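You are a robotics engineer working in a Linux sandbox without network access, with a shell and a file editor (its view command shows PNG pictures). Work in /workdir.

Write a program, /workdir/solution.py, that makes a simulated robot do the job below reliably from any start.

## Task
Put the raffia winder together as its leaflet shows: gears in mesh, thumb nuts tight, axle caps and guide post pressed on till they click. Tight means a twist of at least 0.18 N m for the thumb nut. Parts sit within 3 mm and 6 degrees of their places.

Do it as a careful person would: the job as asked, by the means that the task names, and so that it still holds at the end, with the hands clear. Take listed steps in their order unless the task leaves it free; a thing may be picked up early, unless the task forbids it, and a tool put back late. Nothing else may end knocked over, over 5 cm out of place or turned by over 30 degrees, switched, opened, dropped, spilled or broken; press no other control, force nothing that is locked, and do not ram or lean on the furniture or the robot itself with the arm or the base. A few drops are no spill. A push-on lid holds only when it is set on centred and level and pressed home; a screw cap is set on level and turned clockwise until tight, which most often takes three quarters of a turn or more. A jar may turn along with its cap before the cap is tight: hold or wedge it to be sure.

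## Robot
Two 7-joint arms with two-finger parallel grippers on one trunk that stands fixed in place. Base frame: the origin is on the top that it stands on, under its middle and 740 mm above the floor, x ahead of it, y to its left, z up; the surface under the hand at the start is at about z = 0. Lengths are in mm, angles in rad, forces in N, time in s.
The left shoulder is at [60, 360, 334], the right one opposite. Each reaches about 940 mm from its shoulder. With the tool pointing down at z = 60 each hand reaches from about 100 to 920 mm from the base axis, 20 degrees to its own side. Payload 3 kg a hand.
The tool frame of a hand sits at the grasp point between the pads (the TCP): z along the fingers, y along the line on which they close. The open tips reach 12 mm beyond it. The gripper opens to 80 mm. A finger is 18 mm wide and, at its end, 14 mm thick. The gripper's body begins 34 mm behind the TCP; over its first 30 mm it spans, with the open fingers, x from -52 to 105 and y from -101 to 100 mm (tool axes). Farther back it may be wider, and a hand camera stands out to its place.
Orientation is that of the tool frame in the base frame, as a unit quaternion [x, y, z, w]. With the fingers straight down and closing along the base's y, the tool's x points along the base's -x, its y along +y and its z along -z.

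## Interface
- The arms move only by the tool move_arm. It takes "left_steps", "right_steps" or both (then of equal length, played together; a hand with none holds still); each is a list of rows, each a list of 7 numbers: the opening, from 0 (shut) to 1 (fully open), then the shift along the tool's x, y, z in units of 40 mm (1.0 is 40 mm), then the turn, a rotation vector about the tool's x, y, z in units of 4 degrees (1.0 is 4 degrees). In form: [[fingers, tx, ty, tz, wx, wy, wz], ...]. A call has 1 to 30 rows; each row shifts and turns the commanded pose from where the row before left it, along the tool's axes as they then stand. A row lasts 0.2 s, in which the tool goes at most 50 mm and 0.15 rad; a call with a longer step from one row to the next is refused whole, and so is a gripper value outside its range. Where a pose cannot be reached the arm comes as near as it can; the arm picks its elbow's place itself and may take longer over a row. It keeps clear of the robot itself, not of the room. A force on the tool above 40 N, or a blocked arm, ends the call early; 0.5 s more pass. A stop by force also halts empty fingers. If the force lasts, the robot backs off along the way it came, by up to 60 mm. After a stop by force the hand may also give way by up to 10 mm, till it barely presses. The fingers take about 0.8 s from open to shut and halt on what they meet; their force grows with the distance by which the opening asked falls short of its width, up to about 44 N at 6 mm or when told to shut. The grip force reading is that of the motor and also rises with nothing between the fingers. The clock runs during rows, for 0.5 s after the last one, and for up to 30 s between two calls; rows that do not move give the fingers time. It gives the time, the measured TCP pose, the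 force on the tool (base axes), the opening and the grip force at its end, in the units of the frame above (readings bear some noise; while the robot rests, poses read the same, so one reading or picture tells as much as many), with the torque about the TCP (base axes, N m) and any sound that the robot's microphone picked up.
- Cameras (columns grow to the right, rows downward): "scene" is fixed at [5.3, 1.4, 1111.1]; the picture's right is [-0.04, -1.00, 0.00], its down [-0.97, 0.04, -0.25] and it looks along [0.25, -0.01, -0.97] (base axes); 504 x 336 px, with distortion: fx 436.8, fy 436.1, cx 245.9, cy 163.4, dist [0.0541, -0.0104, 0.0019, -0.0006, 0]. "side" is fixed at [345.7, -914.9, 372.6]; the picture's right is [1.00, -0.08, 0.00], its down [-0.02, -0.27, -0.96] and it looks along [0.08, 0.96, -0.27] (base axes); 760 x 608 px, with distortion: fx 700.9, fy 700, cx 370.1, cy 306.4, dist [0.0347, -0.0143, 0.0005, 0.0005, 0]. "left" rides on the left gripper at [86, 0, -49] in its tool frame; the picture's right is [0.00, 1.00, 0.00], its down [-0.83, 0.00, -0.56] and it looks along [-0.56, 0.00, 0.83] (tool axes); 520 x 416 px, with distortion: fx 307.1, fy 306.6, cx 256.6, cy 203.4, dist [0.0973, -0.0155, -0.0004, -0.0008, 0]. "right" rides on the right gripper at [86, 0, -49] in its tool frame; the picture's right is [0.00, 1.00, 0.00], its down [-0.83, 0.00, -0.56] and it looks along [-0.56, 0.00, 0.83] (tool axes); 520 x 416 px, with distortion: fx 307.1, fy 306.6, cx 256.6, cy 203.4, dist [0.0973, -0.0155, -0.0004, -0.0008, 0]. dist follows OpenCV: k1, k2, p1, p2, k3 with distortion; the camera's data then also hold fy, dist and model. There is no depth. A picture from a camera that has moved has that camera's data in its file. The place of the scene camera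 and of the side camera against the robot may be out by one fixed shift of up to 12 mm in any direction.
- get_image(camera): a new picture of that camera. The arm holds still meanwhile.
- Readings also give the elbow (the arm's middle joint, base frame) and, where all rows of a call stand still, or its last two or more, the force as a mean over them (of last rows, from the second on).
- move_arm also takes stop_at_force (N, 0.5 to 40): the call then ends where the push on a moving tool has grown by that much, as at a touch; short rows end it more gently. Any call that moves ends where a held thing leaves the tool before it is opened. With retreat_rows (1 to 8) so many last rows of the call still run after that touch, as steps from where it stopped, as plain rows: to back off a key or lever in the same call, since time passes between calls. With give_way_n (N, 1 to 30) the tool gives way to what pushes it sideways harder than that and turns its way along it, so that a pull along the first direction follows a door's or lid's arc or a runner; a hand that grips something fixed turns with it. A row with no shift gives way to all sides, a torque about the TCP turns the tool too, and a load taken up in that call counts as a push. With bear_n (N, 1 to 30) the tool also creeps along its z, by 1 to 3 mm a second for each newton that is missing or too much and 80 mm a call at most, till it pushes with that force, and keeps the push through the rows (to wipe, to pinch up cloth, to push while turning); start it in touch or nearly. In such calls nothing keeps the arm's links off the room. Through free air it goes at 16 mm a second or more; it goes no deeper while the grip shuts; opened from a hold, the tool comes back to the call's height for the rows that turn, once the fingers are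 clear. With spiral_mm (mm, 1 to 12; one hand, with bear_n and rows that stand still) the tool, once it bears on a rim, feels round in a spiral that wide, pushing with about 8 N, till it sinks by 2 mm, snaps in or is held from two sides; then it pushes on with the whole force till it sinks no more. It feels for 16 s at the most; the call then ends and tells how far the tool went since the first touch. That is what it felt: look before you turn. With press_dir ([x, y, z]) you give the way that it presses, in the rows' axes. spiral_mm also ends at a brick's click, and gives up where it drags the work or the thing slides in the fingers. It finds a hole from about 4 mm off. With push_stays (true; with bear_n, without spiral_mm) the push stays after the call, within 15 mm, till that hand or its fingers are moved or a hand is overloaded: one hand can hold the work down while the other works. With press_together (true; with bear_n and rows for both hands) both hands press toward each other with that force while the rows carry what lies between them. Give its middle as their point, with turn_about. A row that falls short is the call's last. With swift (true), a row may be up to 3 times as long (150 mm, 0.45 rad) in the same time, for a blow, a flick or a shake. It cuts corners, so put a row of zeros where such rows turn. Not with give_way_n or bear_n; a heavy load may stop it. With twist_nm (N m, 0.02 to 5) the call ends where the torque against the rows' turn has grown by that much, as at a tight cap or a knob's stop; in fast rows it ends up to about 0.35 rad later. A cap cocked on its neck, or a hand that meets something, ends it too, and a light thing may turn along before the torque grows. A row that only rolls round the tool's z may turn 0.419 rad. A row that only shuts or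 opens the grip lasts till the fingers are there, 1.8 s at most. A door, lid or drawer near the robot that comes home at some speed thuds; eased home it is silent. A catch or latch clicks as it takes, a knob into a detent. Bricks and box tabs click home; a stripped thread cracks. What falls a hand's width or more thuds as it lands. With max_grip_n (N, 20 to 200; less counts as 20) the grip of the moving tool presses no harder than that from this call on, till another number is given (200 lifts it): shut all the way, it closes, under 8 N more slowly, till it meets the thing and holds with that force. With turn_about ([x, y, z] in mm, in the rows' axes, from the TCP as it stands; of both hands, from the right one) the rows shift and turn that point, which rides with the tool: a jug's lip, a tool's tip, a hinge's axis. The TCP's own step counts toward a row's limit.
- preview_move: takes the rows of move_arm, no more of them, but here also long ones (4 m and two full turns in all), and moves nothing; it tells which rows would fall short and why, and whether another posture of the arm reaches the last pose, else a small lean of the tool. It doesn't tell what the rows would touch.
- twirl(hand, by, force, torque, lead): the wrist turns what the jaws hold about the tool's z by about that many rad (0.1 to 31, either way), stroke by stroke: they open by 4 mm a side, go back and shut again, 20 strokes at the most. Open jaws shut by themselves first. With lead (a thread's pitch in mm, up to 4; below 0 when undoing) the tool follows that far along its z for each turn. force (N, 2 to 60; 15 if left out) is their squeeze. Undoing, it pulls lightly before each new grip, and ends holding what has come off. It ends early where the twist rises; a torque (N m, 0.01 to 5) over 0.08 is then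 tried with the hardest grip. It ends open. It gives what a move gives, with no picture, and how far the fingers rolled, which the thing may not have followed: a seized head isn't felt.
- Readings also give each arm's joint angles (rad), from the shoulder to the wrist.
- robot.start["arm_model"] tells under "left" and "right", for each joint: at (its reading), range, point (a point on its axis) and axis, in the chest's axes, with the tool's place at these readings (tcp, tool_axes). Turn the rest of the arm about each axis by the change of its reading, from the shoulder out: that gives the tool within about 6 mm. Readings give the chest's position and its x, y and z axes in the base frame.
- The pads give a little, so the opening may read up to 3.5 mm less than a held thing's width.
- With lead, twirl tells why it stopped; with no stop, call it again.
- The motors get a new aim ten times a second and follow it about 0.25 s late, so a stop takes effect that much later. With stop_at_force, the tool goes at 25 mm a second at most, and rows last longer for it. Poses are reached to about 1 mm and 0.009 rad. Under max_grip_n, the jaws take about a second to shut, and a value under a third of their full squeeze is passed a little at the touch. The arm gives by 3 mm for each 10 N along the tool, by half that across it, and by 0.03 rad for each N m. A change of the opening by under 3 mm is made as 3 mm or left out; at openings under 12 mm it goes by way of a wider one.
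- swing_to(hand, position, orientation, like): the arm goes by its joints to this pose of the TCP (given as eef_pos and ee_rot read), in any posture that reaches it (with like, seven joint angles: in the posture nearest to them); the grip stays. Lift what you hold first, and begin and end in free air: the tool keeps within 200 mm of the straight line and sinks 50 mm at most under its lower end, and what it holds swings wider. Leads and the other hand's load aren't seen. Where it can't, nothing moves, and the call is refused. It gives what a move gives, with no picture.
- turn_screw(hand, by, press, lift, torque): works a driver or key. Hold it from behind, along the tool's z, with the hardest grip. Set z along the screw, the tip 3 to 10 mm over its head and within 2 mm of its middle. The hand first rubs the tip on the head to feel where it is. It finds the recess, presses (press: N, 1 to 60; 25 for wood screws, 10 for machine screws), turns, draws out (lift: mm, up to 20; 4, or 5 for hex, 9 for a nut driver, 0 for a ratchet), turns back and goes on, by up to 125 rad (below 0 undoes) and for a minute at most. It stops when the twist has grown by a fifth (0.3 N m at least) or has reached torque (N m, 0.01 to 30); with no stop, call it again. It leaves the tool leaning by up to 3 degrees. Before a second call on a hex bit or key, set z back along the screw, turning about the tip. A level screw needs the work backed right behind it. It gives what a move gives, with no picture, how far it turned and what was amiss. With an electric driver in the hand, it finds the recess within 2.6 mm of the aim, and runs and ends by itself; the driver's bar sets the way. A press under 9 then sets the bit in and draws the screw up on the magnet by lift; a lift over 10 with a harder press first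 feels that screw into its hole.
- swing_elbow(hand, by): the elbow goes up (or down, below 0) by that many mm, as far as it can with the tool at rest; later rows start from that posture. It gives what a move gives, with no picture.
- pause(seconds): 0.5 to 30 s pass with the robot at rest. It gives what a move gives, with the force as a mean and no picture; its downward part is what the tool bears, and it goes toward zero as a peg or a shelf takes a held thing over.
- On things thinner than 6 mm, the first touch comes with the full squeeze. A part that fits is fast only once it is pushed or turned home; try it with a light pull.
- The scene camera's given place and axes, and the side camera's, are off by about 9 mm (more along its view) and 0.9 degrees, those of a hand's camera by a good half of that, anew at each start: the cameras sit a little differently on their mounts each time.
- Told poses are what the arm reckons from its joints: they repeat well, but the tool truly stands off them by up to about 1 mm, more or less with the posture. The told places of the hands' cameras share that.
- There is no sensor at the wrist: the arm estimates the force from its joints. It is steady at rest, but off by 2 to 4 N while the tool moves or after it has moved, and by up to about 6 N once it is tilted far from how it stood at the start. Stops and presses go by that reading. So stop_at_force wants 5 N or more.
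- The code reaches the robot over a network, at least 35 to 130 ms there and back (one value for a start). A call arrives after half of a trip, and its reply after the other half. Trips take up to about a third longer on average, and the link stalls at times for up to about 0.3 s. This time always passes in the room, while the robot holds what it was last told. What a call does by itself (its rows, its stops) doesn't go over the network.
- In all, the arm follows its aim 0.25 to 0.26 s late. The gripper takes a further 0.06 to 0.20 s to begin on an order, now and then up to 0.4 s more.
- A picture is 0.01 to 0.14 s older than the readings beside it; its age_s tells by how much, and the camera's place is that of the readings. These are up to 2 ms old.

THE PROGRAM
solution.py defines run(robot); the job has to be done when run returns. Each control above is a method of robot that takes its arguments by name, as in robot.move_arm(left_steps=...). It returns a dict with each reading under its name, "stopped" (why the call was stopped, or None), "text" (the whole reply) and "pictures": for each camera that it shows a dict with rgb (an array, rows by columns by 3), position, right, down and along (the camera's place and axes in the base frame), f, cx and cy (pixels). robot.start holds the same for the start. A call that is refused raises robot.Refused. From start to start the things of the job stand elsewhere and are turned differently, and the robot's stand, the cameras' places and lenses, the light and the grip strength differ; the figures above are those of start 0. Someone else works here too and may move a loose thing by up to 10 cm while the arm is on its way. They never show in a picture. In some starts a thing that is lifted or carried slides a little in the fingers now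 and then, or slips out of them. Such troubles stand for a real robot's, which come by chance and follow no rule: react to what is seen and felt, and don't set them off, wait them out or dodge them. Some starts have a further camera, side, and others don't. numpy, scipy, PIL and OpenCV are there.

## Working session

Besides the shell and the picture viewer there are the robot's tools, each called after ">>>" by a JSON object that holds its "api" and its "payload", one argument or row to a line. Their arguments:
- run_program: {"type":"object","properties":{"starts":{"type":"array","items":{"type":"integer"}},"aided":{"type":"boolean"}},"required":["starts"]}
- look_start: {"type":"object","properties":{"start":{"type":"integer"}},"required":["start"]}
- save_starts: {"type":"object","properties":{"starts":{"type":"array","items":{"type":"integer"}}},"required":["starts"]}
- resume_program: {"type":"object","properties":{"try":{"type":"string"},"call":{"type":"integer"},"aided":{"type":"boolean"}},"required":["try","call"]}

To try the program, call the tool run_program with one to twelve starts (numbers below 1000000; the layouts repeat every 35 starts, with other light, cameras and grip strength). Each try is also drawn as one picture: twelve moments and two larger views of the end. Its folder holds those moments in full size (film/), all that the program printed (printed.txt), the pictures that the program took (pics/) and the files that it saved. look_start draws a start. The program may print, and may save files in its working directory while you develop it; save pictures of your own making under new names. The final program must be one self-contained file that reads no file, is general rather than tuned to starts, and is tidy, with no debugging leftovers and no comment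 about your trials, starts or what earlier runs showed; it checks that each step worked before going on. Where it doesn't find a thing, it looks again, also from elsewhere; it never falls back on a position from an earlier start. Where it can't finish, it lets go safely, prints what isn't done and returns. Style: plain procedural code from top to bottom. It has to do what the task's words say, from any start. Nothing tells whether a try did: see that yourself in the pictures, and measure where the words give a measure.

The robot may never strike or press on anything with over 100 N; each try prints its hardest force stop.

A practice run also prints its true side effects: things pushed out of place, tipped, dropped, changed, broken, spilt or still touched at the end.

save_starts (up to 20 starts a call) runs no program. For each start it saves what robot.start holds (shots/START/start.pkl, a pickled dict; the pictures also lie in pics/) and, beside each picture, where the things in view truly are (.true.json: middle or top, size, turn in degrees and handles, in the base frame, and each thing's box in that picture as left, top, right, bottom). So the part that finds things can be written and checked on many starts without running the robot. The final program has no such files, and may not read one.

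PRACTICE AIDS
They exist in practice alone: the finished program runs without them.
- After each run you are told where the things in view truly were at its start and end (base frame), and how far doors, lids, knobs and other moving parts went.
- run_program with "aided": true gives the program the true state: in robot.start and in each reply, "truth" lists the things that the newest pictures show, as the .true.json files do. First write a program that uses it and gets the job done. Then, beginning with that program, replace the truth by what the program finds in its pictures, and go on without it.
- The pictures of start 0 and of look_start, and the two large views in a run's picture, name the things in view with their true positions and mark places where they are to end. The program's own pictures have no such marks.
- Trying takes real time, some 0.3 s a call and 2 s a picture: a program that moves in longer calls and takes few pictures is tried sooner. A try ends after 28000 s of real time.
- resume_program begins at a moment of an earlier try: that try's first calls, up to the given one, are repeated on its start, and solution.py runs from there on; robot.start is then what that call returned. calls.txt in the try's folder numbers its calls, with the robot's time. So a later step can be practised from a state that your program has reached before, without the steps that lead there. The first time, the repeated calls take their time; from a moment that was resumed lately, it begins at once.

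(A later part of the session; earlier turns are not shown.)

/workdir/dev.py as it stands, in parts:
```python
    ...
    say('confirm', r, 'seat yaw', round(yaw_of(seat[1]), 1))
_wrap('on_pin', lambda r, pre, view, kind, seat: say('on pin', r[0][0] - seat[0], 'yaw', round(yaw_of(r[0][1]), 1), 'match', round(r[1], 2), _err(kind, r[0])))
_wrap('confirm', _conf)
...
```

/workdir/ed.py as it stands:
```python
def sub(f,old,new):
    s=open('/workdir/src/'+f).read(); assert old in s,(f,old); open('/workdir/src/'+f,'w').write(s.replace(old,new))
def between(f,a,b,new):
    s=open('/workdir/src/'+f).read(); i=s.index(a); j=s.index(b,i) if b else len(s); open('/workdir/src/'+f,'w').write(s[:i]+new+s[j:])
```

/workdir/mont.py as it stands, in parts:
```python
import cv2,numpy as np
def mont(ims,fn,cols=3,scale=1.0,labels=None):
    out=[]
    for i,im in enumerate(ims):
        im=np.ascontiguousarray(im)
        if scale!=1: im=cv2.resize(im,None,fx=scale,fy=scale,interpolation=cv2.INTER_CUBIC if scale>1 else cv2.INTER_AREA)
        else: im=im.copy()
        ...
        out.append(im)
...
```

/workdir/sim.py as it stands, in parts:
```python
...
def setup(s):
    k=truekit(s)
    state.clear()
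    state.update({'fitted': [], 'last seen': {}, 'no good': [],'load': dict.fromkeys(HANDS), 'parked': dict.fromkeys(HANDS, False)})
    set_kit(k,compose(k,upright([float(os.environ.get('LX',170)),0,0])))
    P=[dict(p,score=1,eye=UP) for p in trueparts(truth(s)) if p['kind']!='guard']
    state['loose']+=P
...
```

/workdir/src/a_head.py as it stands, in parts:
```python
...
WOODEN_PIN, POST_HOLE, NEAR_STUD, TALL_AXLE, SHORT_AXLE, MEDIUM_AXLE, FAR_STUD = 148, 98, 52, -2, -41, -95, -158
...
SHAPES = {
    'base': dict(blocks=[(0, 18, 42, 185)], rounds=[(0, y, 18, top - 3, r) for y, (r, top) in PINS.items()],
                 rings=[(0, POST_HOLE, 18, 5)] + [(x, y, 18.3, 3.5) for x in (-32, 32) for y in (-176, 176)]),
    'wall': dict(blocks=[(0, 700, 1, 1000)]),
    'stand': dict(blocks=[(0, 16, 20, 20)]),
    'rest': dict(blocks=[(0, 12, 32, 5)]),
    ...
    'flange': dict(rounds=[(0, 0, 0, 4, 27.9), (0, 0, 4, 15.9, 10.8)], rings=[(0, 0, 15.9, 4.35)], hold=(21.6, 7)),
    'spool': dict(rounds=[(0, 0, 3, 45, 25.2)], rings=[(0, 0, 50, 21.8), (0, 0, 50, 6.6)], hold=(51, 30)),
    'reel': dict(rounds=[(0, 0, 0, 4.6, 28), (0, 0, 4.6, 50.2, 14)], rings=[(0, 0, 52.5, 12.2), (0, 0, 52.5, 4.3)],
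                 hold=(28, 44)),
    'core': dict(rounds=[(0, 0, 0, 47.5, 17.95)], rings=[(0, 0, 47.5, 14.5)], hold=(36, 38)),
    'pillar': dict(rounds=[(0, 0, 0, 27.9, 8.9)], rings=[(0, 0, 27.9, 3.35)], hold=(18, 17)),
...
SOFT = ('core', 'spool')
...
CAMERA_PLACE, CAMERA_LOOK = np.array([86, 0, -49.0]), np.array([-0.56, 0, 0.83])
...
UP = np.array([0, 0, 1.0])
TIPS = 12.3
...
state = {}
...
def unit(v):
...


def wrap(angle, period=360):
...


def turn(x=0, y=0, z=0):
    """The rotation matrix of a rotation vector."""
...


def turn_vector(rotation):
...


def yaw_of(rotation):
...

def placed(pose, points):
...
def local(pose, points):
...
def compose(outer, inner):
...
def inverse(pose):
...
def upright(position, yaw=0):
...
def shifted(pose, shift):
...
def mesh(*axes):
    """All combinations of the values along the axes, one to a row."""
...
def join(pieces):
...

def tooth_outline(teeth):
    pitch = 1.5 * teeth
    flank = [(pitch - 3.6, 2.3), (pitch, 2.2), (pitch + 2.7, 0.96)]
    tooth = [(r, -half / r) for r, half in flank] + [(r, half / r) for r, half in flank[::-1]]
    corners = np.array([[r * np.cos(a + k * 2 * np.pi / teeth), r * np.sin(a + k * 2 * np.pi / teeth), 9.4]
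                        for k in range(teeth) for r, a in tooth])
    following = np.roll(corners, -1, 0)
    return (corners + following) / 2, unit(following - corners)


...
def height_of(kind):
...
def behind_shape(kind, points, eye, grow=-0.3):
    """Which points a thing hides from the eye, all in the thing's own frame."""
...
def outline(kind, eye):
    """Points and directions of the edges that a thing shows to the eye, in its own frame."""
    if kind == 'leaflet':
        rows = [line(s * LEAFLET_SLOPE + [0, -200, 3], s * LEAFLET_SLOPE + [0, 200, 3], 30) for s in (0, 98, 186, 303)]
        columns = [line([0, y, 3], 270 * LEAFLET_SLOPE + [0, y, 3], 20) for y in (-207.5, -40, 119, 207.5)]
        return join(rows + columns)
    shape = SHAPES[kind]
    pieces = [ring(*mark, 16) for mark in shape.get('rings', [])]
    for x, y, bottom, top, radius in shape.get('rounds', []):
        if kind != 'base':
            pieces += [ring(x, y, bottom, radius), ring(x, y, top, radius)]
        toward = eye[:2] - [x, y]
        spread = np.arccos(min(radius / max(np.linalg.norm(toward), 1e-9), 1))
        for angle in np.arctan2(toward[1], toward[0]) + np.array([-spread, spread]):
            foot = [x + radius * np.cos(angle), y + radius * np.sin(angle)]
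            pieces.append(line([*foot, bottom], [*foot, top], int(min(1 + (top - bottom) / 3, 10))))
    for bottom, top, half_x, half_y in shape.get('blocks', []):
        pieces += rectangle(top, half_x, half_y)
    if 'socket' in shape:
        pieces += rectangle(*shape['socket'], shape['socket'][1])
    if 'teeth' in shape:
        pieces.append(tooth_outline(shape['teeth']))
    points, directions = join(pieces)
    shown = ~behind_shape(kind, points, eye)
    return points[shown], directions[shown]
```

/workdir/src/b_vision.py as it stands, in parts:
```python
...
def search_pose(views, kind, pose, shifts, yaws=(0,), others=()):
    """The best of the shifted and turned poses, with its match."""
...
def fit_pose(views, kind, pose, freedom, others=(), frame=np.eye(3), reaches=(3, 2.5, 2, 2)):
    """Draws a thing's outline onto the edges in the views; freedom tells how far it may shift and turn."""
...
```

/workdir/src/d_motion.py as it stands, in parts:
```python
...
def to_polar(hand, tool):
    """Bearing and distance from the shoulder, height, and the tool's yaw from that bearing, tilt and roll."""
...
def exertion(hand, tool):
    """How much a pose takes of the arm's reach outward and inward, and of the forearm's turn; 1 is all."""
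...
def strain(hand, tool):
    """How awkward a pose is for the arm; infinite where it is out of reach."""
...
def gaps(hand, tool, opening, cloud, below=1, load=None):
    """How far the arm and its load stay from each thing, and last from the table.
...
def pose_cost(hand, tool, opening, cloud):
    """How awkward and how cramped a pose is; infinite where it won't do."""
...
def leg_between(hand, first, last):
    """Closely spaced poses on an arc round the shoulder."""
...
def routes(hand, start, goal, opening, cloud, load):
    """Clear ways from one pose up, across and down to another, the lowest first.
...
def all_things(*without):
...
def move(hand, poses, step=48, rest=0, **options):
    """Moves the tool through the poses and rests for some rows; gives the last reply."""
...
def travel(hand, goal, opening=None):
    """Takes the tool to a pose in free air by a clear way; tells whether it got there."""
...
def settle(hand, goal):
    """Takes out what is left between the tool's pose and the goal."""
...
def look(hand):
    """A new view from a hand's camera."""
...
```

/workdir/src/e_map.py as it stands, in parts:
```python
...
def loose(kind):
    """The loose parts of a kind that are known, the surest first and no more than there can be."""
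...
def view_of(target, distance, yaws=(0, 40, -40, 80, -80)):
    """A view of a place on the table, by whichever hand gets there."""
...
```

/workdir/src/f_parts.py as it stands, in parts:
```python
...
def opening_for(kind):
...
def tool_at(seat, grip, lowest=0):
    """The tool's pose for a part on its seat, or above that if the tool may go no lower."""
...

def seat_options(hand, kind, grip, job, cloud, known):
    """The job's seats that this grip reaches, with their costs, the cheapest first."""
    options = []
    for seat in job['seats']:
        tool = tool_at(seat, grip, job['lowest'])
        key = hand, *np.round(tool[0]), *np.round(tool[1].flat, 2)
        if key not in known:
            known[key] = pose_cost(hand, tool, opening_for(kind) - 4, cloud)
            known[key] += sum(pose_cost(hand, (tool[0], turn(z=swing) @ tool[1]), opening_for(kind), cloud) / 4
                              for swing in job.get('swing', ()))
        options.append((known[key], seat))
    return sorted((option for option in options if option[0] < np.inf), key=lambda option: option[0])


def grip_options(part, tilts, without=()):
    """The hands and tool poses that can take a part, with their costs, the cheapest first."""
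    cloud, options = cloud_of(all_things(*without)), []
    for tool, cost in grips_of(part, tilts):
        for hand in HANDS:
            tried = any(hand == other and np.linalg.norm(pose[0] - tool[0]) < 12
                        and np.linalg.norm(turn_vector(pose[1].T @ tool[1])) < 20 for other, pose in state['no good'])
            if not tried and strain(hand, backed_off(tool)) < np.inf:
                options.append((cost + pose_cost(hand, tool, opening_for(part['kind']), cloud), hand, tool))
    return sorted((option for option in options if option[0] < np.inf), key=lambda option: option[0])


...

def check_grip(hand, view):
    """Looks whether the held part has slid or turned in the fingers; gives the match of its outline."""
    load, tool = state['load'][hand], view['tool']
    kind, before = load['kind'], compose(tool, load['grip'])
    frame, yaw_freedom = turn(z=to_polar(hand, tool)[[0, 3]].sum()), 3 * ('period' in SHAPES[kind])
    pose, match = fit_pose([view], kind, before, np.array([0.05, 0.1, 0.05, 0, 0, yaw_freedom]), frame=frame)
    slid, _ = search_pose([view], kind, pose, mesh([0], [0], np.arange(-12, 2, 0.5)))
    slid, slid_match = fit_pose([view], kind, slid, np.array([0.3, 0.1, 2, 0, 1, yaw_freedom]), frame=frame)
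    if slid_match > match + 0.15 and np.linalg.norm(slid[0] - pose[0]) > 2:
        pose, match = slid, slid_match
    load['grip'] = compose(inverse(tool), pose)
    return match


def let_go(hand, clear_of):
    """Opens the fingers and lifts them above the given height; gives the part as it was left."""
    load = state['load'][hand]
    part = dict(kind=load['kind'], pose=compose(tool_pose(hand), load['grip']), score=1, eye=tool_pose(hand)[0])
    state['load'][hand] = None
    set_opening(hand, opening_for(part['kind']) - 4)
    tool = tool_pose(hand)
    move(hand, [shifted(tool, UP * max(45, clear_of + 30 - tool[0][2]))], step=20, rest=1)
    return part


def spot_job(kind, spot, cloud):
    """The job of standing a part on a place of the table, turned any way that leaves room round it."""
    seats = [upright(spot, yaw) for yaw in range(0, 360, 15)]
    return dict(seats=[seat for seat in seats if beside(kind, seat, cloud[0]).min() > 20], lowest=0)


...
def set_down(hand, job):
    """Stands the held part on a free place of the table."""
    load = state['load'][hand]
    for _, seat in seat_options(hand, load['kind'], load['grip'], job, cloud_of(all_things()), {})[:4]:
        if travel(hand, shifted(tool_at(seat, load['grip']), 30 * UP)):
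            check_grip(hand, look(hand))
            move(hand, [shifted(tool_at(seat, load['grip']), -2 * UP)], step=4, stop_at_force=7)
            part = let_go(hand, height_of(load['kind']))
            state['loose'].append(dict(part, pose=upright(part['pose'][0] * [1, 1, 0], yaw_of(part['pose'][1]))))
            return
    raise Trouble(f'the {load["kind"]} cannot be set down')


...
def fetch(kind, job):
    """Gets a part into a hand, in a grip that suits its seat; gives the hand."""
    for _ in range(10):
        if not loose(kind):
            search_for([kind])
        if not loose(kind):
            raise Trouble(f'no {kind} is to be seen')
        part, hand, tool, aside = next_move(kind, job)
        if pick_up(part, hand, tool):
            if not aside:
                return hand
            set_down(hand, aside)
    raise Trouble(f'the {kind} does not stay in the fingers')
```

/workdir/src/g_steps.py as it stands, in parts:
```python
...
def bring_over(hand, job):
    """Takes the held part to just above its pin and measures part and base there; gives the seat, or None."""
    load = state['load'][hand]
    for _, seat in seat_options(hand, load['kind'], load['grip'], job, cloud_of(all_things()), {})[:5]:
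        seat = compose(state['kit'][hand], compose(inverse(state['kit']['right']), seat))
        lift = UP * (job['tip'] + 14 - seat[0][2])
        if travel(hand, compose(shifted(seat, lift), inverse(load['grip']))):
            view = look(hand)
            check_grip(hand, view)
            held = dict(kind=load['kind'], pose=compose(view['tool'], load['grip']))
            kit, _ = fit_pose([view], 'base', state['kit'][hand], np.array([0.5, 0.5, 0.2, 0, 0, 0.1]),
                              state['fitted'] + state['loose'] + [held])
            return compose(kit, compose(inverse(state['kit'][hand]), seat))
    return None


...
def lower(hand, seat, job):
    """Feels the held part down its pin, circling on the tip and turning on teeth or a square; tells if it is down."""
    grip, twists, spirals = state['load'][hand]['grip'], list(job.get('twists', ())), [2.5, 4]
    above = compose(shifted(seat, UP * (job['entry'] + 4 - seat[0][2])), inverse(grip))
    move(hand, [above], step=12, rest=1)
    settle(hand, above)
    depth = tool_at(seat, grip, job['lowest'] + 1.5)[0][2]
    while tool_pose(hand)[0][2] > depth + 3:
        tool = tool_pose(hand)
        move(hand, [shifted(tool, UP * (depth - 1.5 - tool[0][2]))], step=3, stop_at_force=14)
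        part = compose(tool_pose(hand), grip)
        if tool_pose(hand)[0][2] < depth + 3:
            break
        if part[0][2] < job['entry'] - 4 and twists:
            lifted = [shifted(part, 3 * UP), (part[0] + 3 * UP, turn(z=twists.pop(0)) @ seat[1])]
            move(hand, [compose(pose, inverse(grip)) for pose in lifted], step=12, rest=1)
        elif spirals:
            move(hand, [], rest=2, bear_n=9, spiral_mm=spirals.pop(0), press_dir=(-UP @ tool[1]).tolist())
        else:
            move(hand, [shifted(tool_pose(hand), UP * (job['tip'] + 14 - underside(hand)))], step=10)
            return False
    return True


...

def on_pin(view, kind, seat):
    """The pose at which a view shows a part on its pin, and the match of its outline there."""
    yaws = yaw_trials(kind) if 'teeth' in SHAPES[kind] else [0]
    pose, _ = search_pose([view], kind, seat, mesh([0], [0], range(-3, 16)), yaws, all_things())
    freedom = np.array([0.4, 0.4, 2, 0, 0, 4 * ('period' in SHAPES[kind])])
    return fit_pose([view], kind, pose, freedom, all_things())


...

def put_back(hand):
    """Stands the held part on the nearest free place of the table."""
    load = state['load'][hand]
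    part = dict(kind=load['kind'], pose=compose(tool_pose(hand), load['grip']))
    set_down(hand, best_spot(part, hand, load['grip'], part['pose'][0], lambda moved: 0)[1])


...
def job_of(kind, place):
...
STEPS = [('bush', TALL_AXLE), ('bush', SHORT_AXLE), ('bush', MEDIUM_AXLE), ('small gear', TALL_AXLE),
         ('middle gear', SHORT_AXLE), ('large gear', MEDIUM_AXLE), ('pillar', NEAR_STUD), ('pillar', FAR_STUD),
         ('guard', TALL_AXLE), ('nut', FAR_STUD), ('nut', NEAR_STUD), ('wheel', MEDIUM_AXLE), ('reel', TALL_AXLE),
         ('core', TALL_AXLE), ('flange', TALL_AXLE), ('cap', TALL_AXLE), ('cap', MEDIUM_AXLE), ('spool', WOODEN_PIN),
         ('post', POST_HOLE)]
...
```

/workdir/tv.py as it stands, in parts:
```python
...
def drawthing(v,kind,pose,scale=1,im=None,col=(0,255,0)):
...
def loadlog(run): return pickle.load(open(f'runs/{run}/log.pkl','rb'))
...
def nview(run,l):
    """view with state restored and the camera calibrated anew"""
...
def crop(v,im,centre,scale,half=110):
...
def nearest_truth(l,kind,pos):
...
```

```bash
cd /workdir; cat > t2.py <<'EOF'
from ed import *
between('d_motion.py','def routes(hand','# ----------------------------------------------------------------------------------------- moving','''def routes(hand, start, goal, opening, cloud, load):
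    """Clear ways from one pose up, across and down to another, the lowest first.

    The way up and down is plumb or leans with the tool. The way across may keep nearer to the shoulder,
    and on the nearest such way, which passes the mast, the tool hangs straight.
    """
    floor = 65 + max(TIPS + 5, start[0][2] - placed(start, load['grip'][0])[2] if load else 0)
    heights = sorted({max(height, floor, start[0][2], goal[0][2]) for height in (0, 130, 170, 210, 260, 320, 400)})
    for margin, lean, height, near in itertools.product((15, 4, 2), (0, 0.7), heights, (None, 430, 340, 260)):
        ways = [(end, (1 - lean) * UP - lean * end[1][:, 2]) for end in (start, goal)]
        ends = [to_polar(hand, shifted(end, way * (height - end[0][2]) / way[2])) for end, way in ways]
        detour = [np.array([end[0], near, height, *end[3:] * (near > 300)]) for end in ends if near]
        corners = [to_polar(hand, start), ends[0], *detour, ends[1], to_polar(hand, goal)]
        legs = [leg_between(hand, a, b) for a, b in zip(corners, corners[1:])]
        checks = [(pose, 2) for pose in legs[0] + legs[-1]] + [(pose, margin) for leg in legs[1:-1] for pose in leg]
        if all((exertion(hand, pose) < [1.01, 1.03, 1.1]).all() for pose, _ in checks) and all(
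                gaps(hand, pose, opening, cloud, room, load).min() > room for pose, room in checks):
            yield [pose for leg in legs for pose in leg[::-2][::-1] + leg[-1:]] + [goal]


''')
EOF
python t2.py; sed -i 's/^dbg(7.*/t0=time.time();why(7,"nut",[-190,-348]);print(time.time()-t0);why(12,"pillar",[285,244]);print(time.time()-t0)/' t.py; python t.py | cut -c1-40
```

```text
4.5 r329 y68 t35 False [0.47 0.66 0.57] 
4.6 l433 y-73 t35 False [0.59 0.52 0.57]
5.6 r329 y68 t25 False [0.43 0.71 0.6 ] 
6.2 r330 y68 t45 False [0.5  0.61 0.54] 
6.3 l434 y-58 t45 False [0.66 0.46 0.44]
6.4 l433 y-73 t45 True [0.62 0.49 0.57] 
6.5 r330 y53 t45 False [0.54 0.56 0.4 ] 
6.8 r329 y83 t45 False [0.46 0.66 0.72] 
7.5 l433 y-88 t45 True [0.57 0.53 0.75] 
9.5 l435 y-58 t53 False [0.7  0.44 0.44]
9.7 r330 y68 t53 False [0.54 0.57 0.51] 
9.9 r329 y83 t53 False [0.49 0.62 0.67] 
9.9 l434 y-73 t53 True [0.65 0.47 0.56] 
9.9 r329 y83 t35 False [0.43 0.71 0.78] 
24.194961309432983
9.3 l618 y99 t35 False [0.76 0.4  0.69] 
10.7 l618 y99 t45 True [0.77 0.4  0.76] 
12.5 l618 y99 t53 True [0.78 0.39 0.78] 
13.4 l617 y99 t53 True [0.78 0.39 0.78] 
16.9 l618 y-81 t-15 True [0.76 0.4  0.37
30.457891941070557
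```

```bash
cd /workdir; cat > t2.py <<'EOF'
from ed import *
sub('f_parts.py','''def seat_options(hand''','''def hover(seat, grip, job):
    """The tool's pose for a part that hangs above its seat, clear of the pin."""
    return compose(shifted(seat, UP * (job['tip'] + 14 - seat[0][2])), inverse(grip))


def seat_options(hand''')
sub('f_parts.py',"""            known[key] = pose_cost(hand, tool, opening_for(kind) - 4, cloud)
""","""            known[key] = pose_cost(hand, tool, opening_for(kind) - 4, cloud) + strain(hand, hover(seat, grip, job)) / 4
""")
sub('f_parts.py',"""np.linalg.norm(pose[0] - tool[0]) < 12
                        and np.linalg.norm(turn_vector(pose[1].T @ tool[1])) < 20""","""np.linalg.norm(pose[0] - tool[0]) < 12
                        and np.linalg.norm(turn_vector(pose[1].T @ tool[1])) < 7""")
sub('f_parts.py',"cloud[0]).min() > 20], lowest=0)","cloud[0]).min() > 20], lowest=0, tip=16)")
sub('f_parts.py',"if travel(hand, shifted(tool_at(seat, load['grip']), 30 * UP)):","if travel(hand, hover(seat, load['grip'], job)):")
sub('f_parts.py',"for _ in range(10):\n        if not loose(kind):","for _ in range(24):\n        if not loose(kind):")
sub('g_steps.py',"""        lift = UP * (job['tip'] + 14 - seat[0][2])
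        if travel(hand, compose(shifted(seat, lift), inverse(load['grip']))):""","""        if travel(hand, hover(seat, load['grip'], job)):""")
sub('g_steps.py',"""    move(hand, [above], step=12, rest=1)
    settle(hand, above)
""","""    move(hand, [hover(seat, grip, job)], step=12)
    if not move(hand, [above], step=5, rest=1, stop_at_force=14)['stopped']:
        settle(hand, above)
""")
between('f_parts.py','def check_grip(','def let_go(','''def check_grip(hand, view):
    """Looks how the held part sits, and whether it has slid or swung in the fingers; gives its outline's match."""
    load, tool = state['load'][hand], view['tool']
    kind, frame = load['kind'], turn(z=to_polar(hand, tool)[[0, 3]].sum())
    yaws = np.arange(-12, 12.1, 1.5) if 'teeth' in SHAPES[kind] else [0]
    along, spin = 3 if kind == 'guard' else 0.8, 3 * ('period' in SHAPES[kind])
    shifts = mesh(np.linspace(-along, along, 9), [0], [0]) @ frame.T
    pose, _ = search_pose([view], kind, compose(tool, load['grip']), shifts, yaws)
    kept = fit_pose([view], kind, pose, np.array([along, 0.1, 0.3, 0, 0.1, spin]), frame=frame)
    swings = [compose((np.array([0, 0, 6]), turn(y=swing)), shifted(compose(inverse(tool), pose), [0, 0, -6]))
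              for swing in np.arange(-10, 10.1, 2)]
    shifts = mesh(range(-3, 4), [0], np.arange(-9, 1.1, 0.5)) @ frame.T
    slid = max((search_pose([view], kind, compose(tool, grip), shifts) for grip in swings), key=lambda found: found[1])
    slid = fit_pose([view], kind, slid[0], np.array([1, 0.1, 1, 0.5, 2, spin]), frame=frame)
    pose, match = slid if slid[1] > kept[1] + 0.12 else kept
    load['grip'] = compose(inverse(tool), pose)
    return match


''')
sub('a_head.py',"""def tooth_outline(teeth):
    pitch = 1.5 * teeth""","""def tooth_outline(teeth, z):
    pitch = 1.5 * teeth""")
sub('a_head.py',"r * np.sin(a + k * 2 * np.pi / teeth), 9.4]","r * np.sin(a + k * 2 * np.pi / teeth), z]")
sub('a_head.py',"""        pieces.append(tooth_outline(shape['teeth']))
""","""        for z, facing in ((9.4, eye[2] > 9.4), (0, eye[2] < 0)):
            points, directions = tooth_outline(shape['teeth'], z)
            shown = facing | ((np.cross(directions, UP) * unit((eye - points) * [1, 1, 0])).sum(1) > 0.6)
            pieces.append((points[shown], directions[shown]))
""")
EOF
python t2.py; cat > t.py <<'EOF'
from tv import *
# check_grip and on_pin on the logged views
A=[]
for s in range(1,13):
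    run=f'024_start{s}';L=loadlog(run);out=[]
    for l in L:
        st=pickle.loads(l['state']);load=st['load'][l['hand']]
        if not load: continue
        v=nview(run,l);h=l['hand'];load=state['load'][h];k=load['kind'];g0=load['grip']
        m=check_grip(h,v);p=compose(v['tool'],load['grip']);c=placed(p,[0,0,height_of(k)/2])
        d=load['grip'][0]-g0[0];r=turn_vector(load['grip'][1]@g0[1].T)
        x=nearest_truth(l,k,c)
        e=(np.array(x['centre'])-c)@v['tool'][1] if x else np.zeros(3)
        ye=wrap(x['yaw']+(11.25 if k=='middle gear' else 90 if k=='guard' else 0)-yaw_of(p[1]),360/SHAPES[k].get('teeth',2 if k=='guard' else 4)) if 'period' in SHAPES[k] else 0
        A.append((k,m,*d,*r,*e,ye))
        if abs(d[2])>1 or abs(r[1])>1 or abs(ye)>2.5 or m<0.25: print(s,l['name'],k,round(m,2),'moved',d,r,'err',e,round(ye,1),x and x['tilt'])
for k in SHAPES:
    a=np.array([x[1:] for x in A if x[0]==k])
    if len(a): print(k,len(a),'match',np.percentile(a[:,0],[0,50]),'dx',np.median(a[:,1]).round(2),a[:,1].std().round(2),'err',np.median(a[:,7:],0),a[:,7:].std(0))
EOF
export OMP_NUM_THREADS=1 OPENBLAS_NUM_THREADS=1; time python t.py
```

```text
1 295 nut nut -0.05 moved [-0.5  -0.15  0.01] [-0. -0.  0.] err [-1.17  0.29 -0.8 ] 0 0
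3 315 nut nut -0.05 moved [ 0.98  0.   -0.05] [-0.   -0.01 -0.  ] err [-1.36 -0.24 -0.12] 0 180
3 380 nut nut -0.01 moved [-0.42 -0.01 -0.09] [-0.  0.  0.] err [125.11 -49.01 -22.82] 0 180
5 135 bush bush 0.7 moved [-2.89 -0.03 -0.41] [-0.14 -1.11 -0.04] err [0.32 0.23 0.02] 0 0
5 210 bush bush 0.66 moved [-2.72  0.23 -0.42] [ 0.43 -1.25  0.08] err [ 0.53 -0.45 -0.63] 0 0
7 236 guard guard 0.64 moved [-0.06  0.04  0.47] [ 0.43  2.15 -0.11] err [-0.57  0.38  0.94] -0.1 3
8 254 pillar pillar 0.73 moved [0.11 0.04 1.07] [ 0.   -0.11 -0.  ] err [-0.74 -0.31  1.64] 0 1
9 265 nut nut -0.03 moved [-0.03  0.   -0.06] [ 0.   -0.01 -0.  ] err [-0.27 -1.48 -0.37] 0 0
10 321 nut nut 0.13 moved [-0.58 -0.   -0.05] [ 0.    0.02 -0.  ] err [ 0.99 -0.05  0.37] 0 0
11 250 nut nut 0.01 moved [-0.43 -0.07  0.14] [-0.    0.02  0.  ] err [ 1.49  0.12 -0.34] 0 0
guard 7 match [0.48 0.57] dx -0.17 0.97 err [-0.57  0.12  0.2   0.  ] [0.38 0.47 0.39 0.4 ]
post 4 match [0.36 0.37] dx 0.31 0.21 err [0. 0. 0. 0.] [0. 0. 0. 0.]
large gear 13 match [0.44 0.55] dx 0.31 0.54 err [ 0.49  0.24  0.35 -0.06] [0.79 0.36 0.35 0.29]
middle gear 14 match [0.46 0.56] dx 0.02 0.55 err [ 0.41  0.23  0.01 -0.11] [0.48 0.39 0.47 0.26]
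small gear 14 match [0.41 0.55] dx -0.06 0.63 err [0.48 0.06 0.21 0.03] [0.56 0.48 0.58 0.24]
wheel 6 match [0.64 0.73] dx 0.03 0.36 err [ 0.01  0.1  -0.51 -0.15] [0.52 0.53 0.32 0.47]
flange 4 match [0.66 0.68] dx -0.51 0.24 err [ 0.04  0.33 -0.44  0.  ] [0.53 0.37 0.07 0.  ]
spool 4 match [0.41 0.41] dx 0.97 0.53 err [-1.76  0.55  0.23  0.  ] [0.42 0.26 0.19 0.  ]
reel 5 match [0.54 0.62] dx -0.3 0.39 err [-0.32 -0.11  0.14  0.  ] [0.75 0.38 0.52 0.  ]
core 6 match [0.56 0.66] dx -1.06 0.35 err [ 0.93  0.2  -0.91  0.  ] [0.18 0.33 0.45 0.  ]
pillar 24 match [0.63 0.77] dx 0.26 0.55 err [ 0.21  0.13 -0.    0.  ] [0.5  0.56 0.53 0.  ]
cap 12 match [0.62 0.73] dx -0.61 0.61 err [0. 0. 0. 0.] [0. 0. 0. 0.]
bush 51 match [0.56 0.68] dx -0.38 0.91 err [ 0.4   0.08 -0.06  0.  ] [0.61 0.6  0.42 0.  ]
nut 14 match [-0.05  0.46] dx -0.33 0.48 err [ 0.88  0.03 -0.35  0.  ] [32.11 12.63  5.81  0.  ]
real	0m12.509s
user	0m11.955s
sys	0m0.473s
```

```bash
cd /workdir; cat mont.py; cat > t.py <<'EOF'
from tv import *
ims=[]
for s,n in ((1,295),(10,321),(3,315),(11,'spool'),(10,'core'),(10,'post')):
    run=f'024_start{s}'
    for l in loadlog(run):
        st=pickle.loads(l['state']);load=st['load'][l['hand']]
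        if load and (l['name'].startswith(f'{n} ') or load['kind']==n):
            v=nview(run,l);h=l['hand'];load=state['load'][h];k=load['kind']
            check_grip(h,v);p=compose(v['tool'],load['grip'])
            ims.append(crop(v,drawthing(v,k,p,2),placed(p,[0,0,height_of(k)/2]),2,115));break
cv2.imwrite('v/a.png',np.vstack([np.hstack(ims[:3]),np.hstack(ims[3:])])[...,::-1])
EOF
python t.py
```

```text
import cv2,numpy as np
def mont(ims,fn,cols=3,scale=1.0,labels=None):
    out=[]
    for i,im in enumerate(ims):
        im=np.ascontiguousarray(im)
        if scale!=1: im=cv2.resize(im,None,fx=scale,fy=scale,interpolation=cv2.INTER_CUBIC if scale>1 else cv2.INTER_AREA)
        else: im=im.copy()
        if labels: cv2.putText(im,str(labels[i]),(4,16),0,0.5,(255,0,255),1,cv2.LINE_AA)
        out.append(im)
    H=max(o.shape[0] for o in out);W=max(o.shape[1] for o in out)
    out=[np.pad(o,((0,H-o.shape[0]),(0,W-o.shape[1]),(0,0))) for o in out]
    while len(out)%cols: out.append(out[0]*0)
    g=np.vstack([np.hstack(out[i:i+cols]) for i in range(0,len(out),cols)])
    cv2.imwrite(fn,g[:,:,::-1])
```

View /workdir/v/a.png

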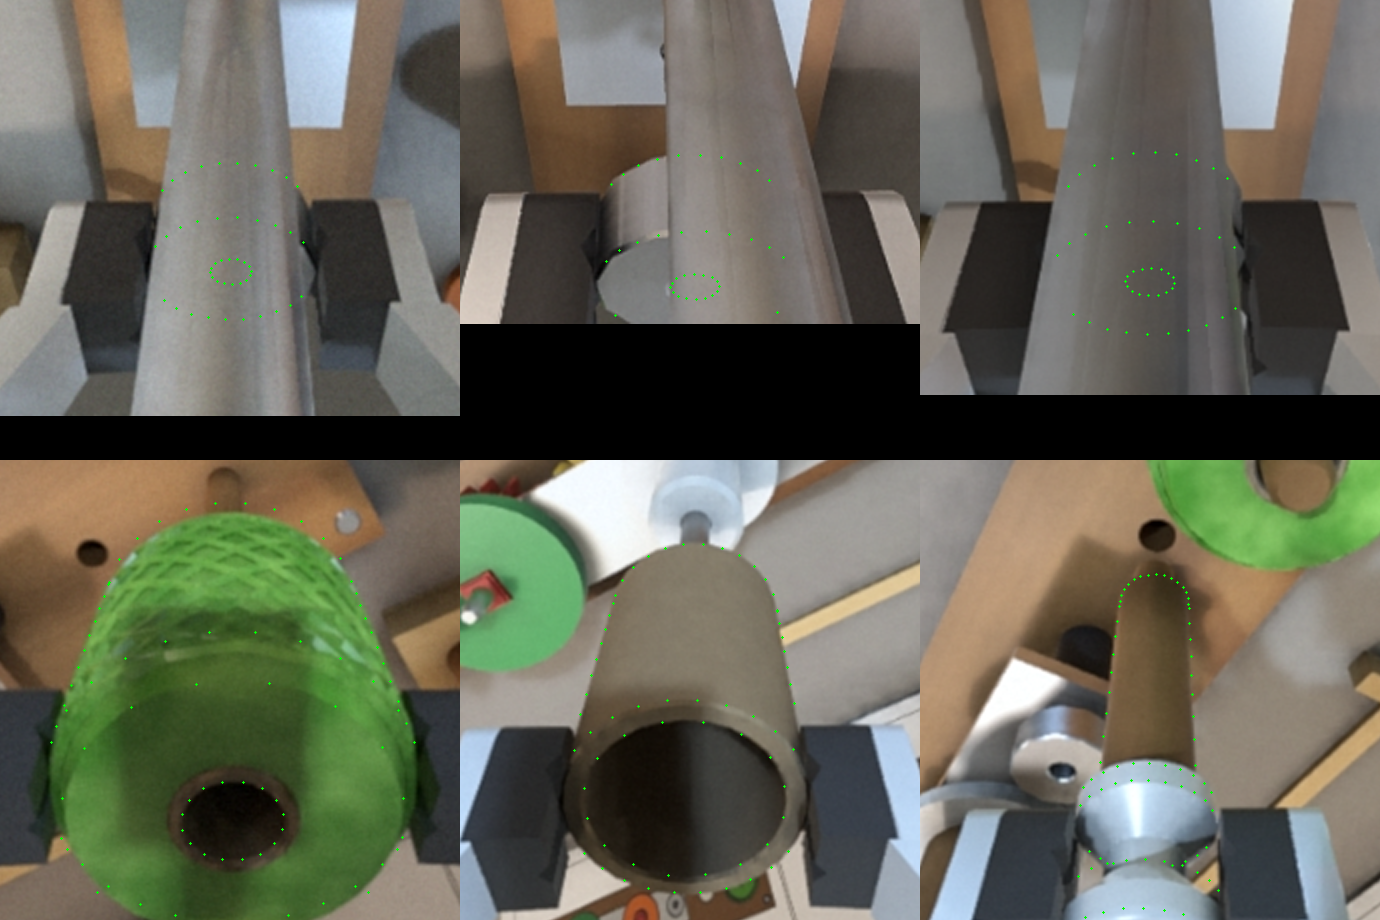

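```bash
cd /workdir; cat > t2.py <<'EOF'
from ed import *
sub('a_head.py',"'core': dict(rounds=[(0, 0, 0, 47.5, 17.95)], rings=[(0, 0, 47.5, 14.5)]","'core': dict(rounds=[(0, 0, 0, 48, 17.95)], rings=[(0, 0, 48, 14.5)]")
sub('a_head.py',"'spool': dict(rounds=[(0, 0, 3, 45, 25.2)], rings=[(0, 0, 50, 21.8), (0, 0, 50, 6.6)]","'spool': dict(rounds=[(0, 0, 7, 45, 25.2)], rings=[(0, 0, 50, 21.8), (0, 0, 50, 6.6)]")
sub('f_parts.py',"""    load['grip'] = compose(inverse(tool), pose)
    return match
""","""    if match > 0.25:
        load['grip'] = compose(inverse(tool), pose)
    return match
""")
sub('f_parts.py',"""            known[key] = pose_cost(hand, tool, opening_for(kind) - 4, cloud) + strain(hand, hover(seat, grip, job)) / 4
""","""            above = hover(seat, grip, job)
            target, eye = local(state['kit'][hand], placed(above, [[0, 0, 0], CAMERA_PLACE]))
            known[key] = pose_cost(hand, tool, opening_for(kind) - 4, cloud) + strain(hand, above) / 4
            known[key] += 2 * behind_shape('base', target[None], eye, 8)[0]
""")
EOF
python t2.py; sed -i "s/'load': dict.fromkeys(HANDS), 'parked'/'load': dict.fromkeys(HANDS), 'parked'/" sim.py; cat > t.py <<'EOF'
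from tv import *
A=[]
for s in range(1,13):
    run=f'024_start{s}';L=loadlog(run)
    for i,l in enumerate(L):
        st=pickle.loads(l['state']);load=st['load'][l['hand']]
        if load and load['kind'] in SOFT:
            v=nview(run,l);h=l['hand'];load=state['load'][h];k=load['kind'];g0=load['grip']
            m=check_grip(h,v);p=compose(v['tool'],load['grip']);c=placed(p,[0,0,height_of(k)/2])
            x=nearest_truth(l,k,c);print(k,round(m,2),load['grip'][0]-g0[0],(np.array(x['centre'])-c)@v['tool'][1])
        # first view after a release on a pin
        if i and not load:
            pst=pickle.loads(L[i-1]['state']);pl=pst['load'][l['hand']]
            if pl and len(st['fitted'])<19 and pl['kind']==STEPS[len(st['fitted'])][0] and len(st['loose'])==len(pst['loose']):
                k,place=STEPS[len(st['fitted'])];v=nview(run,l);job=job_of(k,place);seat=job['seats'][0]
                seat=compose(state['kit'][l['hand']],compose(inverse(state['kit']['right']),seat))
                x=nearest_truth(l,k,seat[0])
                if k not in('cap','post') and(not x or np.linalg.norm((x['centre']-seat[0])[:2])>5): continue
                yaw=x['yaw']+(90 if k=='guard' else 0) if x else 0
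                if k=='guard': yaw=yaw_of(seat[1])
                if k=='wheel': yaw=yaw_of(seat[1])
                seat=upright(seat[0]-UP*job.get('sinks',0),yaw)
                pose,m=on_pin(v,k,seat);A.append((k,s,m,pose[0][2]-seat[0][2]))
for k in SHAPES:
    a=[x for x in A if x[0]==k]
    if a: print(k,' '.join(f'{x[2]:.2f}/{x[3]:.1f}' for x in a))
EOF
export OMP_NUM_THREADS=1 OPENBLAS_NUM_THREADS=1; time python t.py
```

```text
core 0.65 [-1.27  0.02  0.94] [ 0.74  0.33 -1.13]
core 0.69 [-1.68  0.12  0.95] [ 1.01 -0.39 -1.09]
spool 0.51 [ 0.24 -0.08  0.  ] [-1.14  1.01 -0.17]
core 0.57 [-0.77 -0.05  0.82] [ 1.12  0.02 -1.78]
core 0.65 [-1.85 -0.05  0.42] [ 0.74  0.18 -0.23]
spool 0.51 [ 1.02 -0.06 -0.19] [-1.53  0.44 -0.01]
core 0.69 [-1.19 -0.05  0.37] [ 1.06  0.69 -1.51]
spool 0.52 [ 0.82 -0.13 -0.09] [-2.09  0.73  0.28]
core 0.66 [-1.07 -0.05  1.02] [ 1.16  0.22 -1.17]
spool 0.54 [-0.06 -0.03  0.08] [-1.5   0.33  0.3 ]
guard 0.91/1.3 0.93/1.5 0.93/1.3 0.93/1.0 0.92/1.0 0.91/1.4
post 0.72/1.4 0.72/1.2 0.74/1.0 0.75/0.9
large gear 0.64/0.3 0.56/0.2 0.63/0.5 0.62/0.7 0.60/0.4 0.60/0.5 0.59/0.1 0.64/0.6 0.59/0.0 0.63/0.3
middle gear 0.70/-0.4 0.67/0.1 0.72/0.5 0.69/0.6 0.69/0.8 0.67/0.8 0.67/0.8 0.70/0.6 0.67/0.1 0.66/-0.2
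small gear 0.46/1.0 0.49/1.5 0.46/1.3 0.33/4.0 0.42/0.8 0.46/1.6 0.47/1.0 0.42/2.2 0.47/-0.1 0.40/0.9 0.39/0.4
wheel 0.77/0.2 0.66/0.3 0.76/0.7 0.81/0.8
flange 0.69/-0.2 0.69/0.2 0.68/-0.2 0.68/-0.3
spool 0.66/0.9 0.41/-2.0 0.64/-0.9 0.67/0.6
reel 0.67/1.5 0.67/1.4 0.60/1.4 0.68/1.2
core 0.77/-0.6 0.84/-0.7 0.74/-1.0 0.71/-1.7
pillar 0.73/-0.2 0.75/-0.5 0.68/-0.1 0.78/0.2 0.80/-0.2 0.84/0.7 0.71/-0.4 0.84/-0.1 0.80/-0.5 0.78/0.6 0.69/1.0 0.84/0.6 0.73/0.0 0.80/0.5 0.83/0.4 0.70/-1.1 0.77/0.0 0.80/-0.0 0.73/0.6
cap 0.66/-0.1 0.88/-0.8 0.73/-0.4 0.88/-1.1 0.73/0.8 0.89/-0.8 0.67/0.8 0.89/-0.9
bush 0.60/0.3 0.78/-0.5 0.69/0.6 0.68/0.6 0.71/-0.4 0.74/0.2 0.75/1.1 0.73/1.0 0.78/0.7 0.68/1.6 0.68/0.8 0.74/1.4 0.71/0.6 0.76/-0.8 0.75/-0.1 0.75/-0.7 0.72/-0.2 0.74/-0.8 0.73/0.3 0.70/-0.1 0.74/1.1 0.77/-0.3 0.75/0.5 0.74/-0.5 0.76/-0.9 0.77/-1.5 0.77/-1.0 0.64/-1.2 0.76/-1.2 0.75/-2.0 0.75/-2.0 0.73/-1.2 0.70/-1.5 0.76/-0.8 0.75/-1.0
nut 0.62/-0.1 0.50/-0.0 0.58/-0.4 0.51/0.3 0.43/-0.6 0.58/-0.4 0.66/0.4 0.57/0.2 0.40/0.0 0.61/-0.2
real	0m8.730s
user	0m8.444s
sys	0m0.280s
```

```bash
cd /workdir; cat > t.py <<'EOF'
from tv import *
ims=[]
for s in (4,1,9,10):
    run=f'024_start{s}';L=loadlog(run)
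    for i,l in enumerate(L):
        st=pickle.loads(l['state']);load=st['load'][l['hand']]
        if i and not load:
            pl=pickle.loads(L[i-1]['state'])['load'][l['hand']]
            if pl and pl['kind']=='small gear':
                v=nview(run,l);k='small gear';seat=job_of(k,TALL_AXLE)['seats'][0]
                seat=compose(state['kit'][l['hand']],compose(inverse(state['kit']['right']),seat))
                x=nearest_truth(l,k,seat[0])
                if np.linalg.norm((x['centre']-seat[0])[:2])>5: continue
                p=upright(seat[0],x['yaw']);print(x,on_pin(v,k,p)[0][0]-p[0],yaw_of(on_pin(v,k,p)[0][1]))
                ims.append(crop(v,drawthing(v,k,p,4),placed(p,[0,0,20]),4,55))
mont(ims,'v/a.png',4)
EOF
python t.py
```

```text
{'name': 'small gear', 'centre': [385.0, -37.0, 48.0], 'size': [35.0, 34.0, 40.0], 'yaw': -90.0, 'tilt': 0, 'foot_top_z': [28.0, 68.0]} [ 0.19 -0.37  4.03] 17.824734644209805
{'name': 'small gear', 'centre': [335.0, -137.0, 48.0], 'size': [35.0, 34.0, 40.0], 'yaw': 87.0, 'tilt': 0, 'foot_top_z': [28.0, 68.0]} [-0.   -0.58  0.99] 87.63667134468757
{'name': 'small gear', 'centre': [385.0, -37.0, 48.0], 'size': [35.0, 34.0, 40.0], 'yaw': 81.0, 'tilt': 0, 'foot_top_z': [28.0, 68.0]} [-0.69 -0.05  2.17] 80.91429557126902
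{'name': 'small gear', 'centre': [335.0, -87.0, 48.0], 'size': [35.0, 34.0, 40.0], 'yaw': -91.0, 'tilt': 0, 'foot_top_z': [28.0, 68.0]} [-0.53  0.07 -0.12] -91.43801637460649
```

View /workdir/v/a.png

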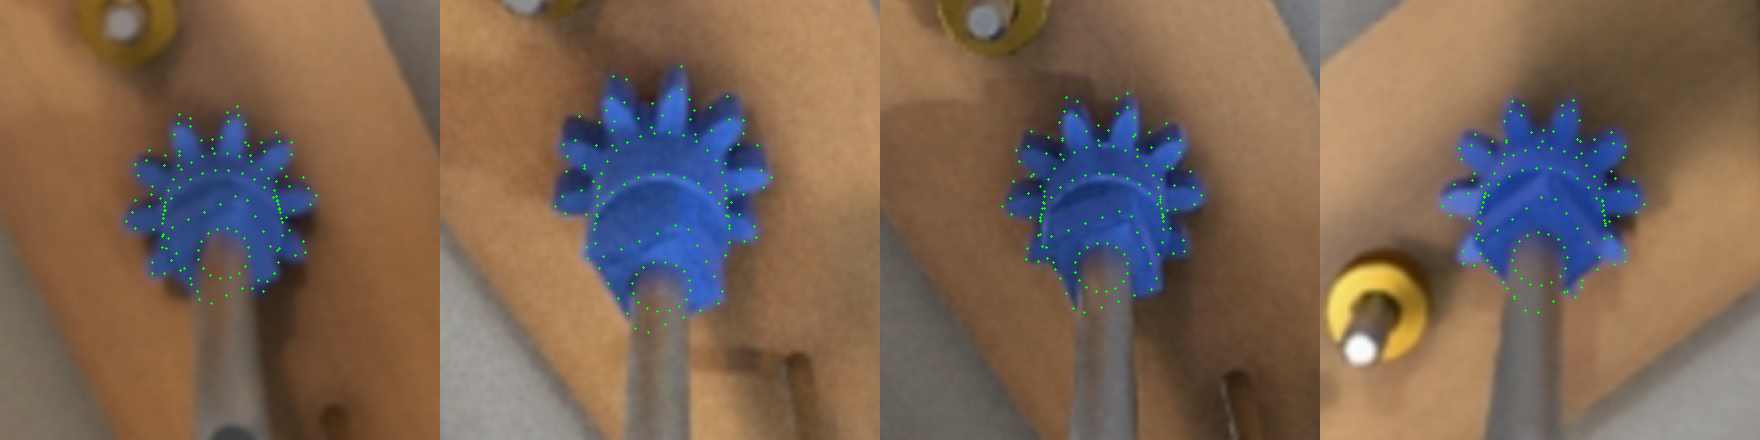

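```bash
cd /workdir; cat > t2.py <<'EOF'
from ed import *
sub('a_head.py',"'core': dict(rounds=[(0, 0, 0, 48, 17.95)], rings=[(0, 0, 48, 14.5)]","'core': dict(rounds=[(0, 0, 0, 47.5, 17.75)], rings=[(0, 0, 47.5, 14.4)]")
between('g_steps.py','def on_pin(','def put_back(','''def on_pin(view, kind, seat, rises):
    """The pose, so far above its seat, at which a view best shows a part on its pin, and its outline's match."""
    yaws = np.linspace(-180, 180, 9) / SHAPES[kind]['teeth'] if 'teeth' in SHAPES[kind] else [0]
    pose, _ = search_pose([view], kind, seat, mesh([0], [0], rises), yaws, all_things())
    freedom = np.array([0.4, 0.4, 0.5, 0, 0, 4 * ('period' in SHAPES[kind])])
    return fit_pose([view], kind, pose, freedom, all_things())


def confirm(hand, kind, seat):
    """Looks whether a part sits on its seat, if need be also from elsewhere, and lists it as fitted if so."""
    for yaws in (None, (0, 40, -40), (-80, 80, -40)):
        view = view_of(seat[0], 220, yaws) if yaws else look(hand)
        if view:
            pose, match = on_pin(view, kind, seat, range(-2, 3))
            if match > max(0.25, on_pin(view, kind, seat, range(5, 19))[1] - 0.05):
                state['fitted'].append(dict(kind=kind, pose=pose, score=match))
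                return True
    return False


''')
EOF
python t2.py; sed -i "s/lambda r, pre, view, kind, seat: say('on pin'/lambda r, pre, view, kind, seat, rises: say('on pin'/" dev.py; cat > t.py <<'EOF'
from tv import *
A=[]
for s in range(1,13):
    run=f'024_start{s}';L=loadlog(run)
    for i,l in enumerate(L):
        st=pickle.loads(l['state']);load=st['load'][l['hand']]
        if load and load['kind'] in SOFT:
            v=nview(run,l);h=l['hand'];load=state['load'][h];k=load['kind'];g0=load['grip']
            m=check_grip(h,v);p=compose(v['tool'],load['grip']);c=placed(p,[0,0,height_of(k)/2])
            x=nearest_truth(l,k,c);print(k,round(m,2),load['grip'][0]-g0[0],(np.array(x['centre'])-c)@v['tool'][1])
        # first view after a release on a pin
        if i and not load:
            pst=pickle.loads(L[i-1]['state']);pl=pst['load'][l['hand']]
            if pl and len(st['fitted'])<19 and pl['kind']==STEPS[len(st['fitted'])][0] and len(st['loose'])==len(pst['loose']):
                k,place=STEPS[len(st['fitted'])];v=nview(run,l);job=job_of(k,place);seat=job['seats'][0]
                seat=compose(state['kit'][l['hand']],compose(inverse(state['kit']['right']),seat))
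                x=nearest_truth(l,k,seat[0])
                if k not in('cap','post') and(not x or np.linalg.norm((x['centre']-seat[0])[:2])>5): continue
                yaw=x['yaw']+(90 if k=='guard' else 11.25 if k=='middle gear' else 0) if x else 0
                if k in('guard','wheel'): yaw=yaw_of(seat[1])
                seat=upright(seat[0]-UP*job.get('sinks',0),yaw)
                pose,m=on_pin(v,k,seat,range(-2,3));pose,m2=on_pin(v,k,seat,range(5,19))
                pv=nview(run,L[i-1]);m3=on_pin(pv,k,seat,range(-2,3))[1]
                A.append((k,s,m,m2,m3))
for k in SHAPES:
    a=np.array([x[2:] for x in A if x[0]==k])
    if len(a): print(k,'seat min/med',np.percentile(a[:,0],[0,50]),'margin to higher',np.percentile(a[:,0]-a[:,1],[0,50]),'empty max/med',np.percentile(a[:,2],[100,50]))
EOF
export OMP_NUM_THREADS=1 OPENBLAS_NUM_THREADS=1; time python t.py
```

```text
core 0.65 [-0.58  0.03  0.07] [ 0.07  0.32 -0.51]
core 0.7 [-0.97  0.15  0.03] [ 0.32 -0.42 -0.41]
spool 0.51 [ 0.24 -0.08  0.  ] [-1.14  1.01 -0.17]
core 0.57 [-0.16 -0.05 -0.03] [ 0.52  0.03 -1.17]
core 0.66 [-1.05 -0.03 -0.39] [0.06 0.16 0.35]
spool 0.51 [ 1.02 -0.06 -0.19] [-1.53  0.44 -0.01]
core 0.69 [-0.42 -0.03 -0.46] [ 0.35  0.67 -0.92]
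spool 0.52 [ 0.82 -0.13 -0.09] [-2.09  0.73  0.28]
core 0.67 [-0.38 -0.05  0.22] [ 0.54  0.22 -0.6 ]
spool 0.54 [-0.06 -0.03  0.08] [-1.5   0.33  0.3 ]
guard seat min/med [0.91 0.92] margin to higher [0.01 0.04] empty max/med [0.06 0.03]
post seat min/med [0.72 0.73] margin to higher [0.22 0.24] empty max/med [0.04 0.01]
large gear seat min/med [0.56 0.61] margin to higher [0.01 0.36] empty max/med [0.09 0.03]
middle gear seat min/med [0.66 0.68] margin to higher [0.46 0.54] empty max/med [0.07 0.02]
small gear seat min/med [0.33 0.46] margin to higher [-0.    0.19] empty max/med [0.13 0.04]
wheel seat min/med [0.66 0.77] margin to higher [0.23 0.33] empty max/med [0.07 0.03]
flange seat min/med [0.68 0.69] margin to higher [0.35 0.4 ] empty max/med [-0.01 -0.02]
spool seat min/med [0.41 0.65] margin to higher [0.2  0.27] empty max/med [ 0.02 -0.02]
reel seat min/med [0.6  0.67] margin to higher [0.01 0.09] empty max/med [0.12 0.06]
core seat min/med [0.71 0.77] margin to higher [0.02 0.16] empty max/med [0.07 0.03]
pillar seat min/med [0.68 0.78] margin to higher [0.06 0.4 ] empty max/med [ 0.17 -0.01]
cap seat min/med [0.66 0.8 ] margin to higher [0.4  0.43] empty max/med [0.08 0.01]
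bush seat min/med [0.62 0.74] margin to higher [-0.04  0.2 ] empty max/med [0.21 0.05]
nut seat min/med [0.4  0.57] margin to higher [0.26 0.41] empty max/med [0.72 0.03]
real	0m17.763s
user	0m17.439s
sys	0m0.320s
```

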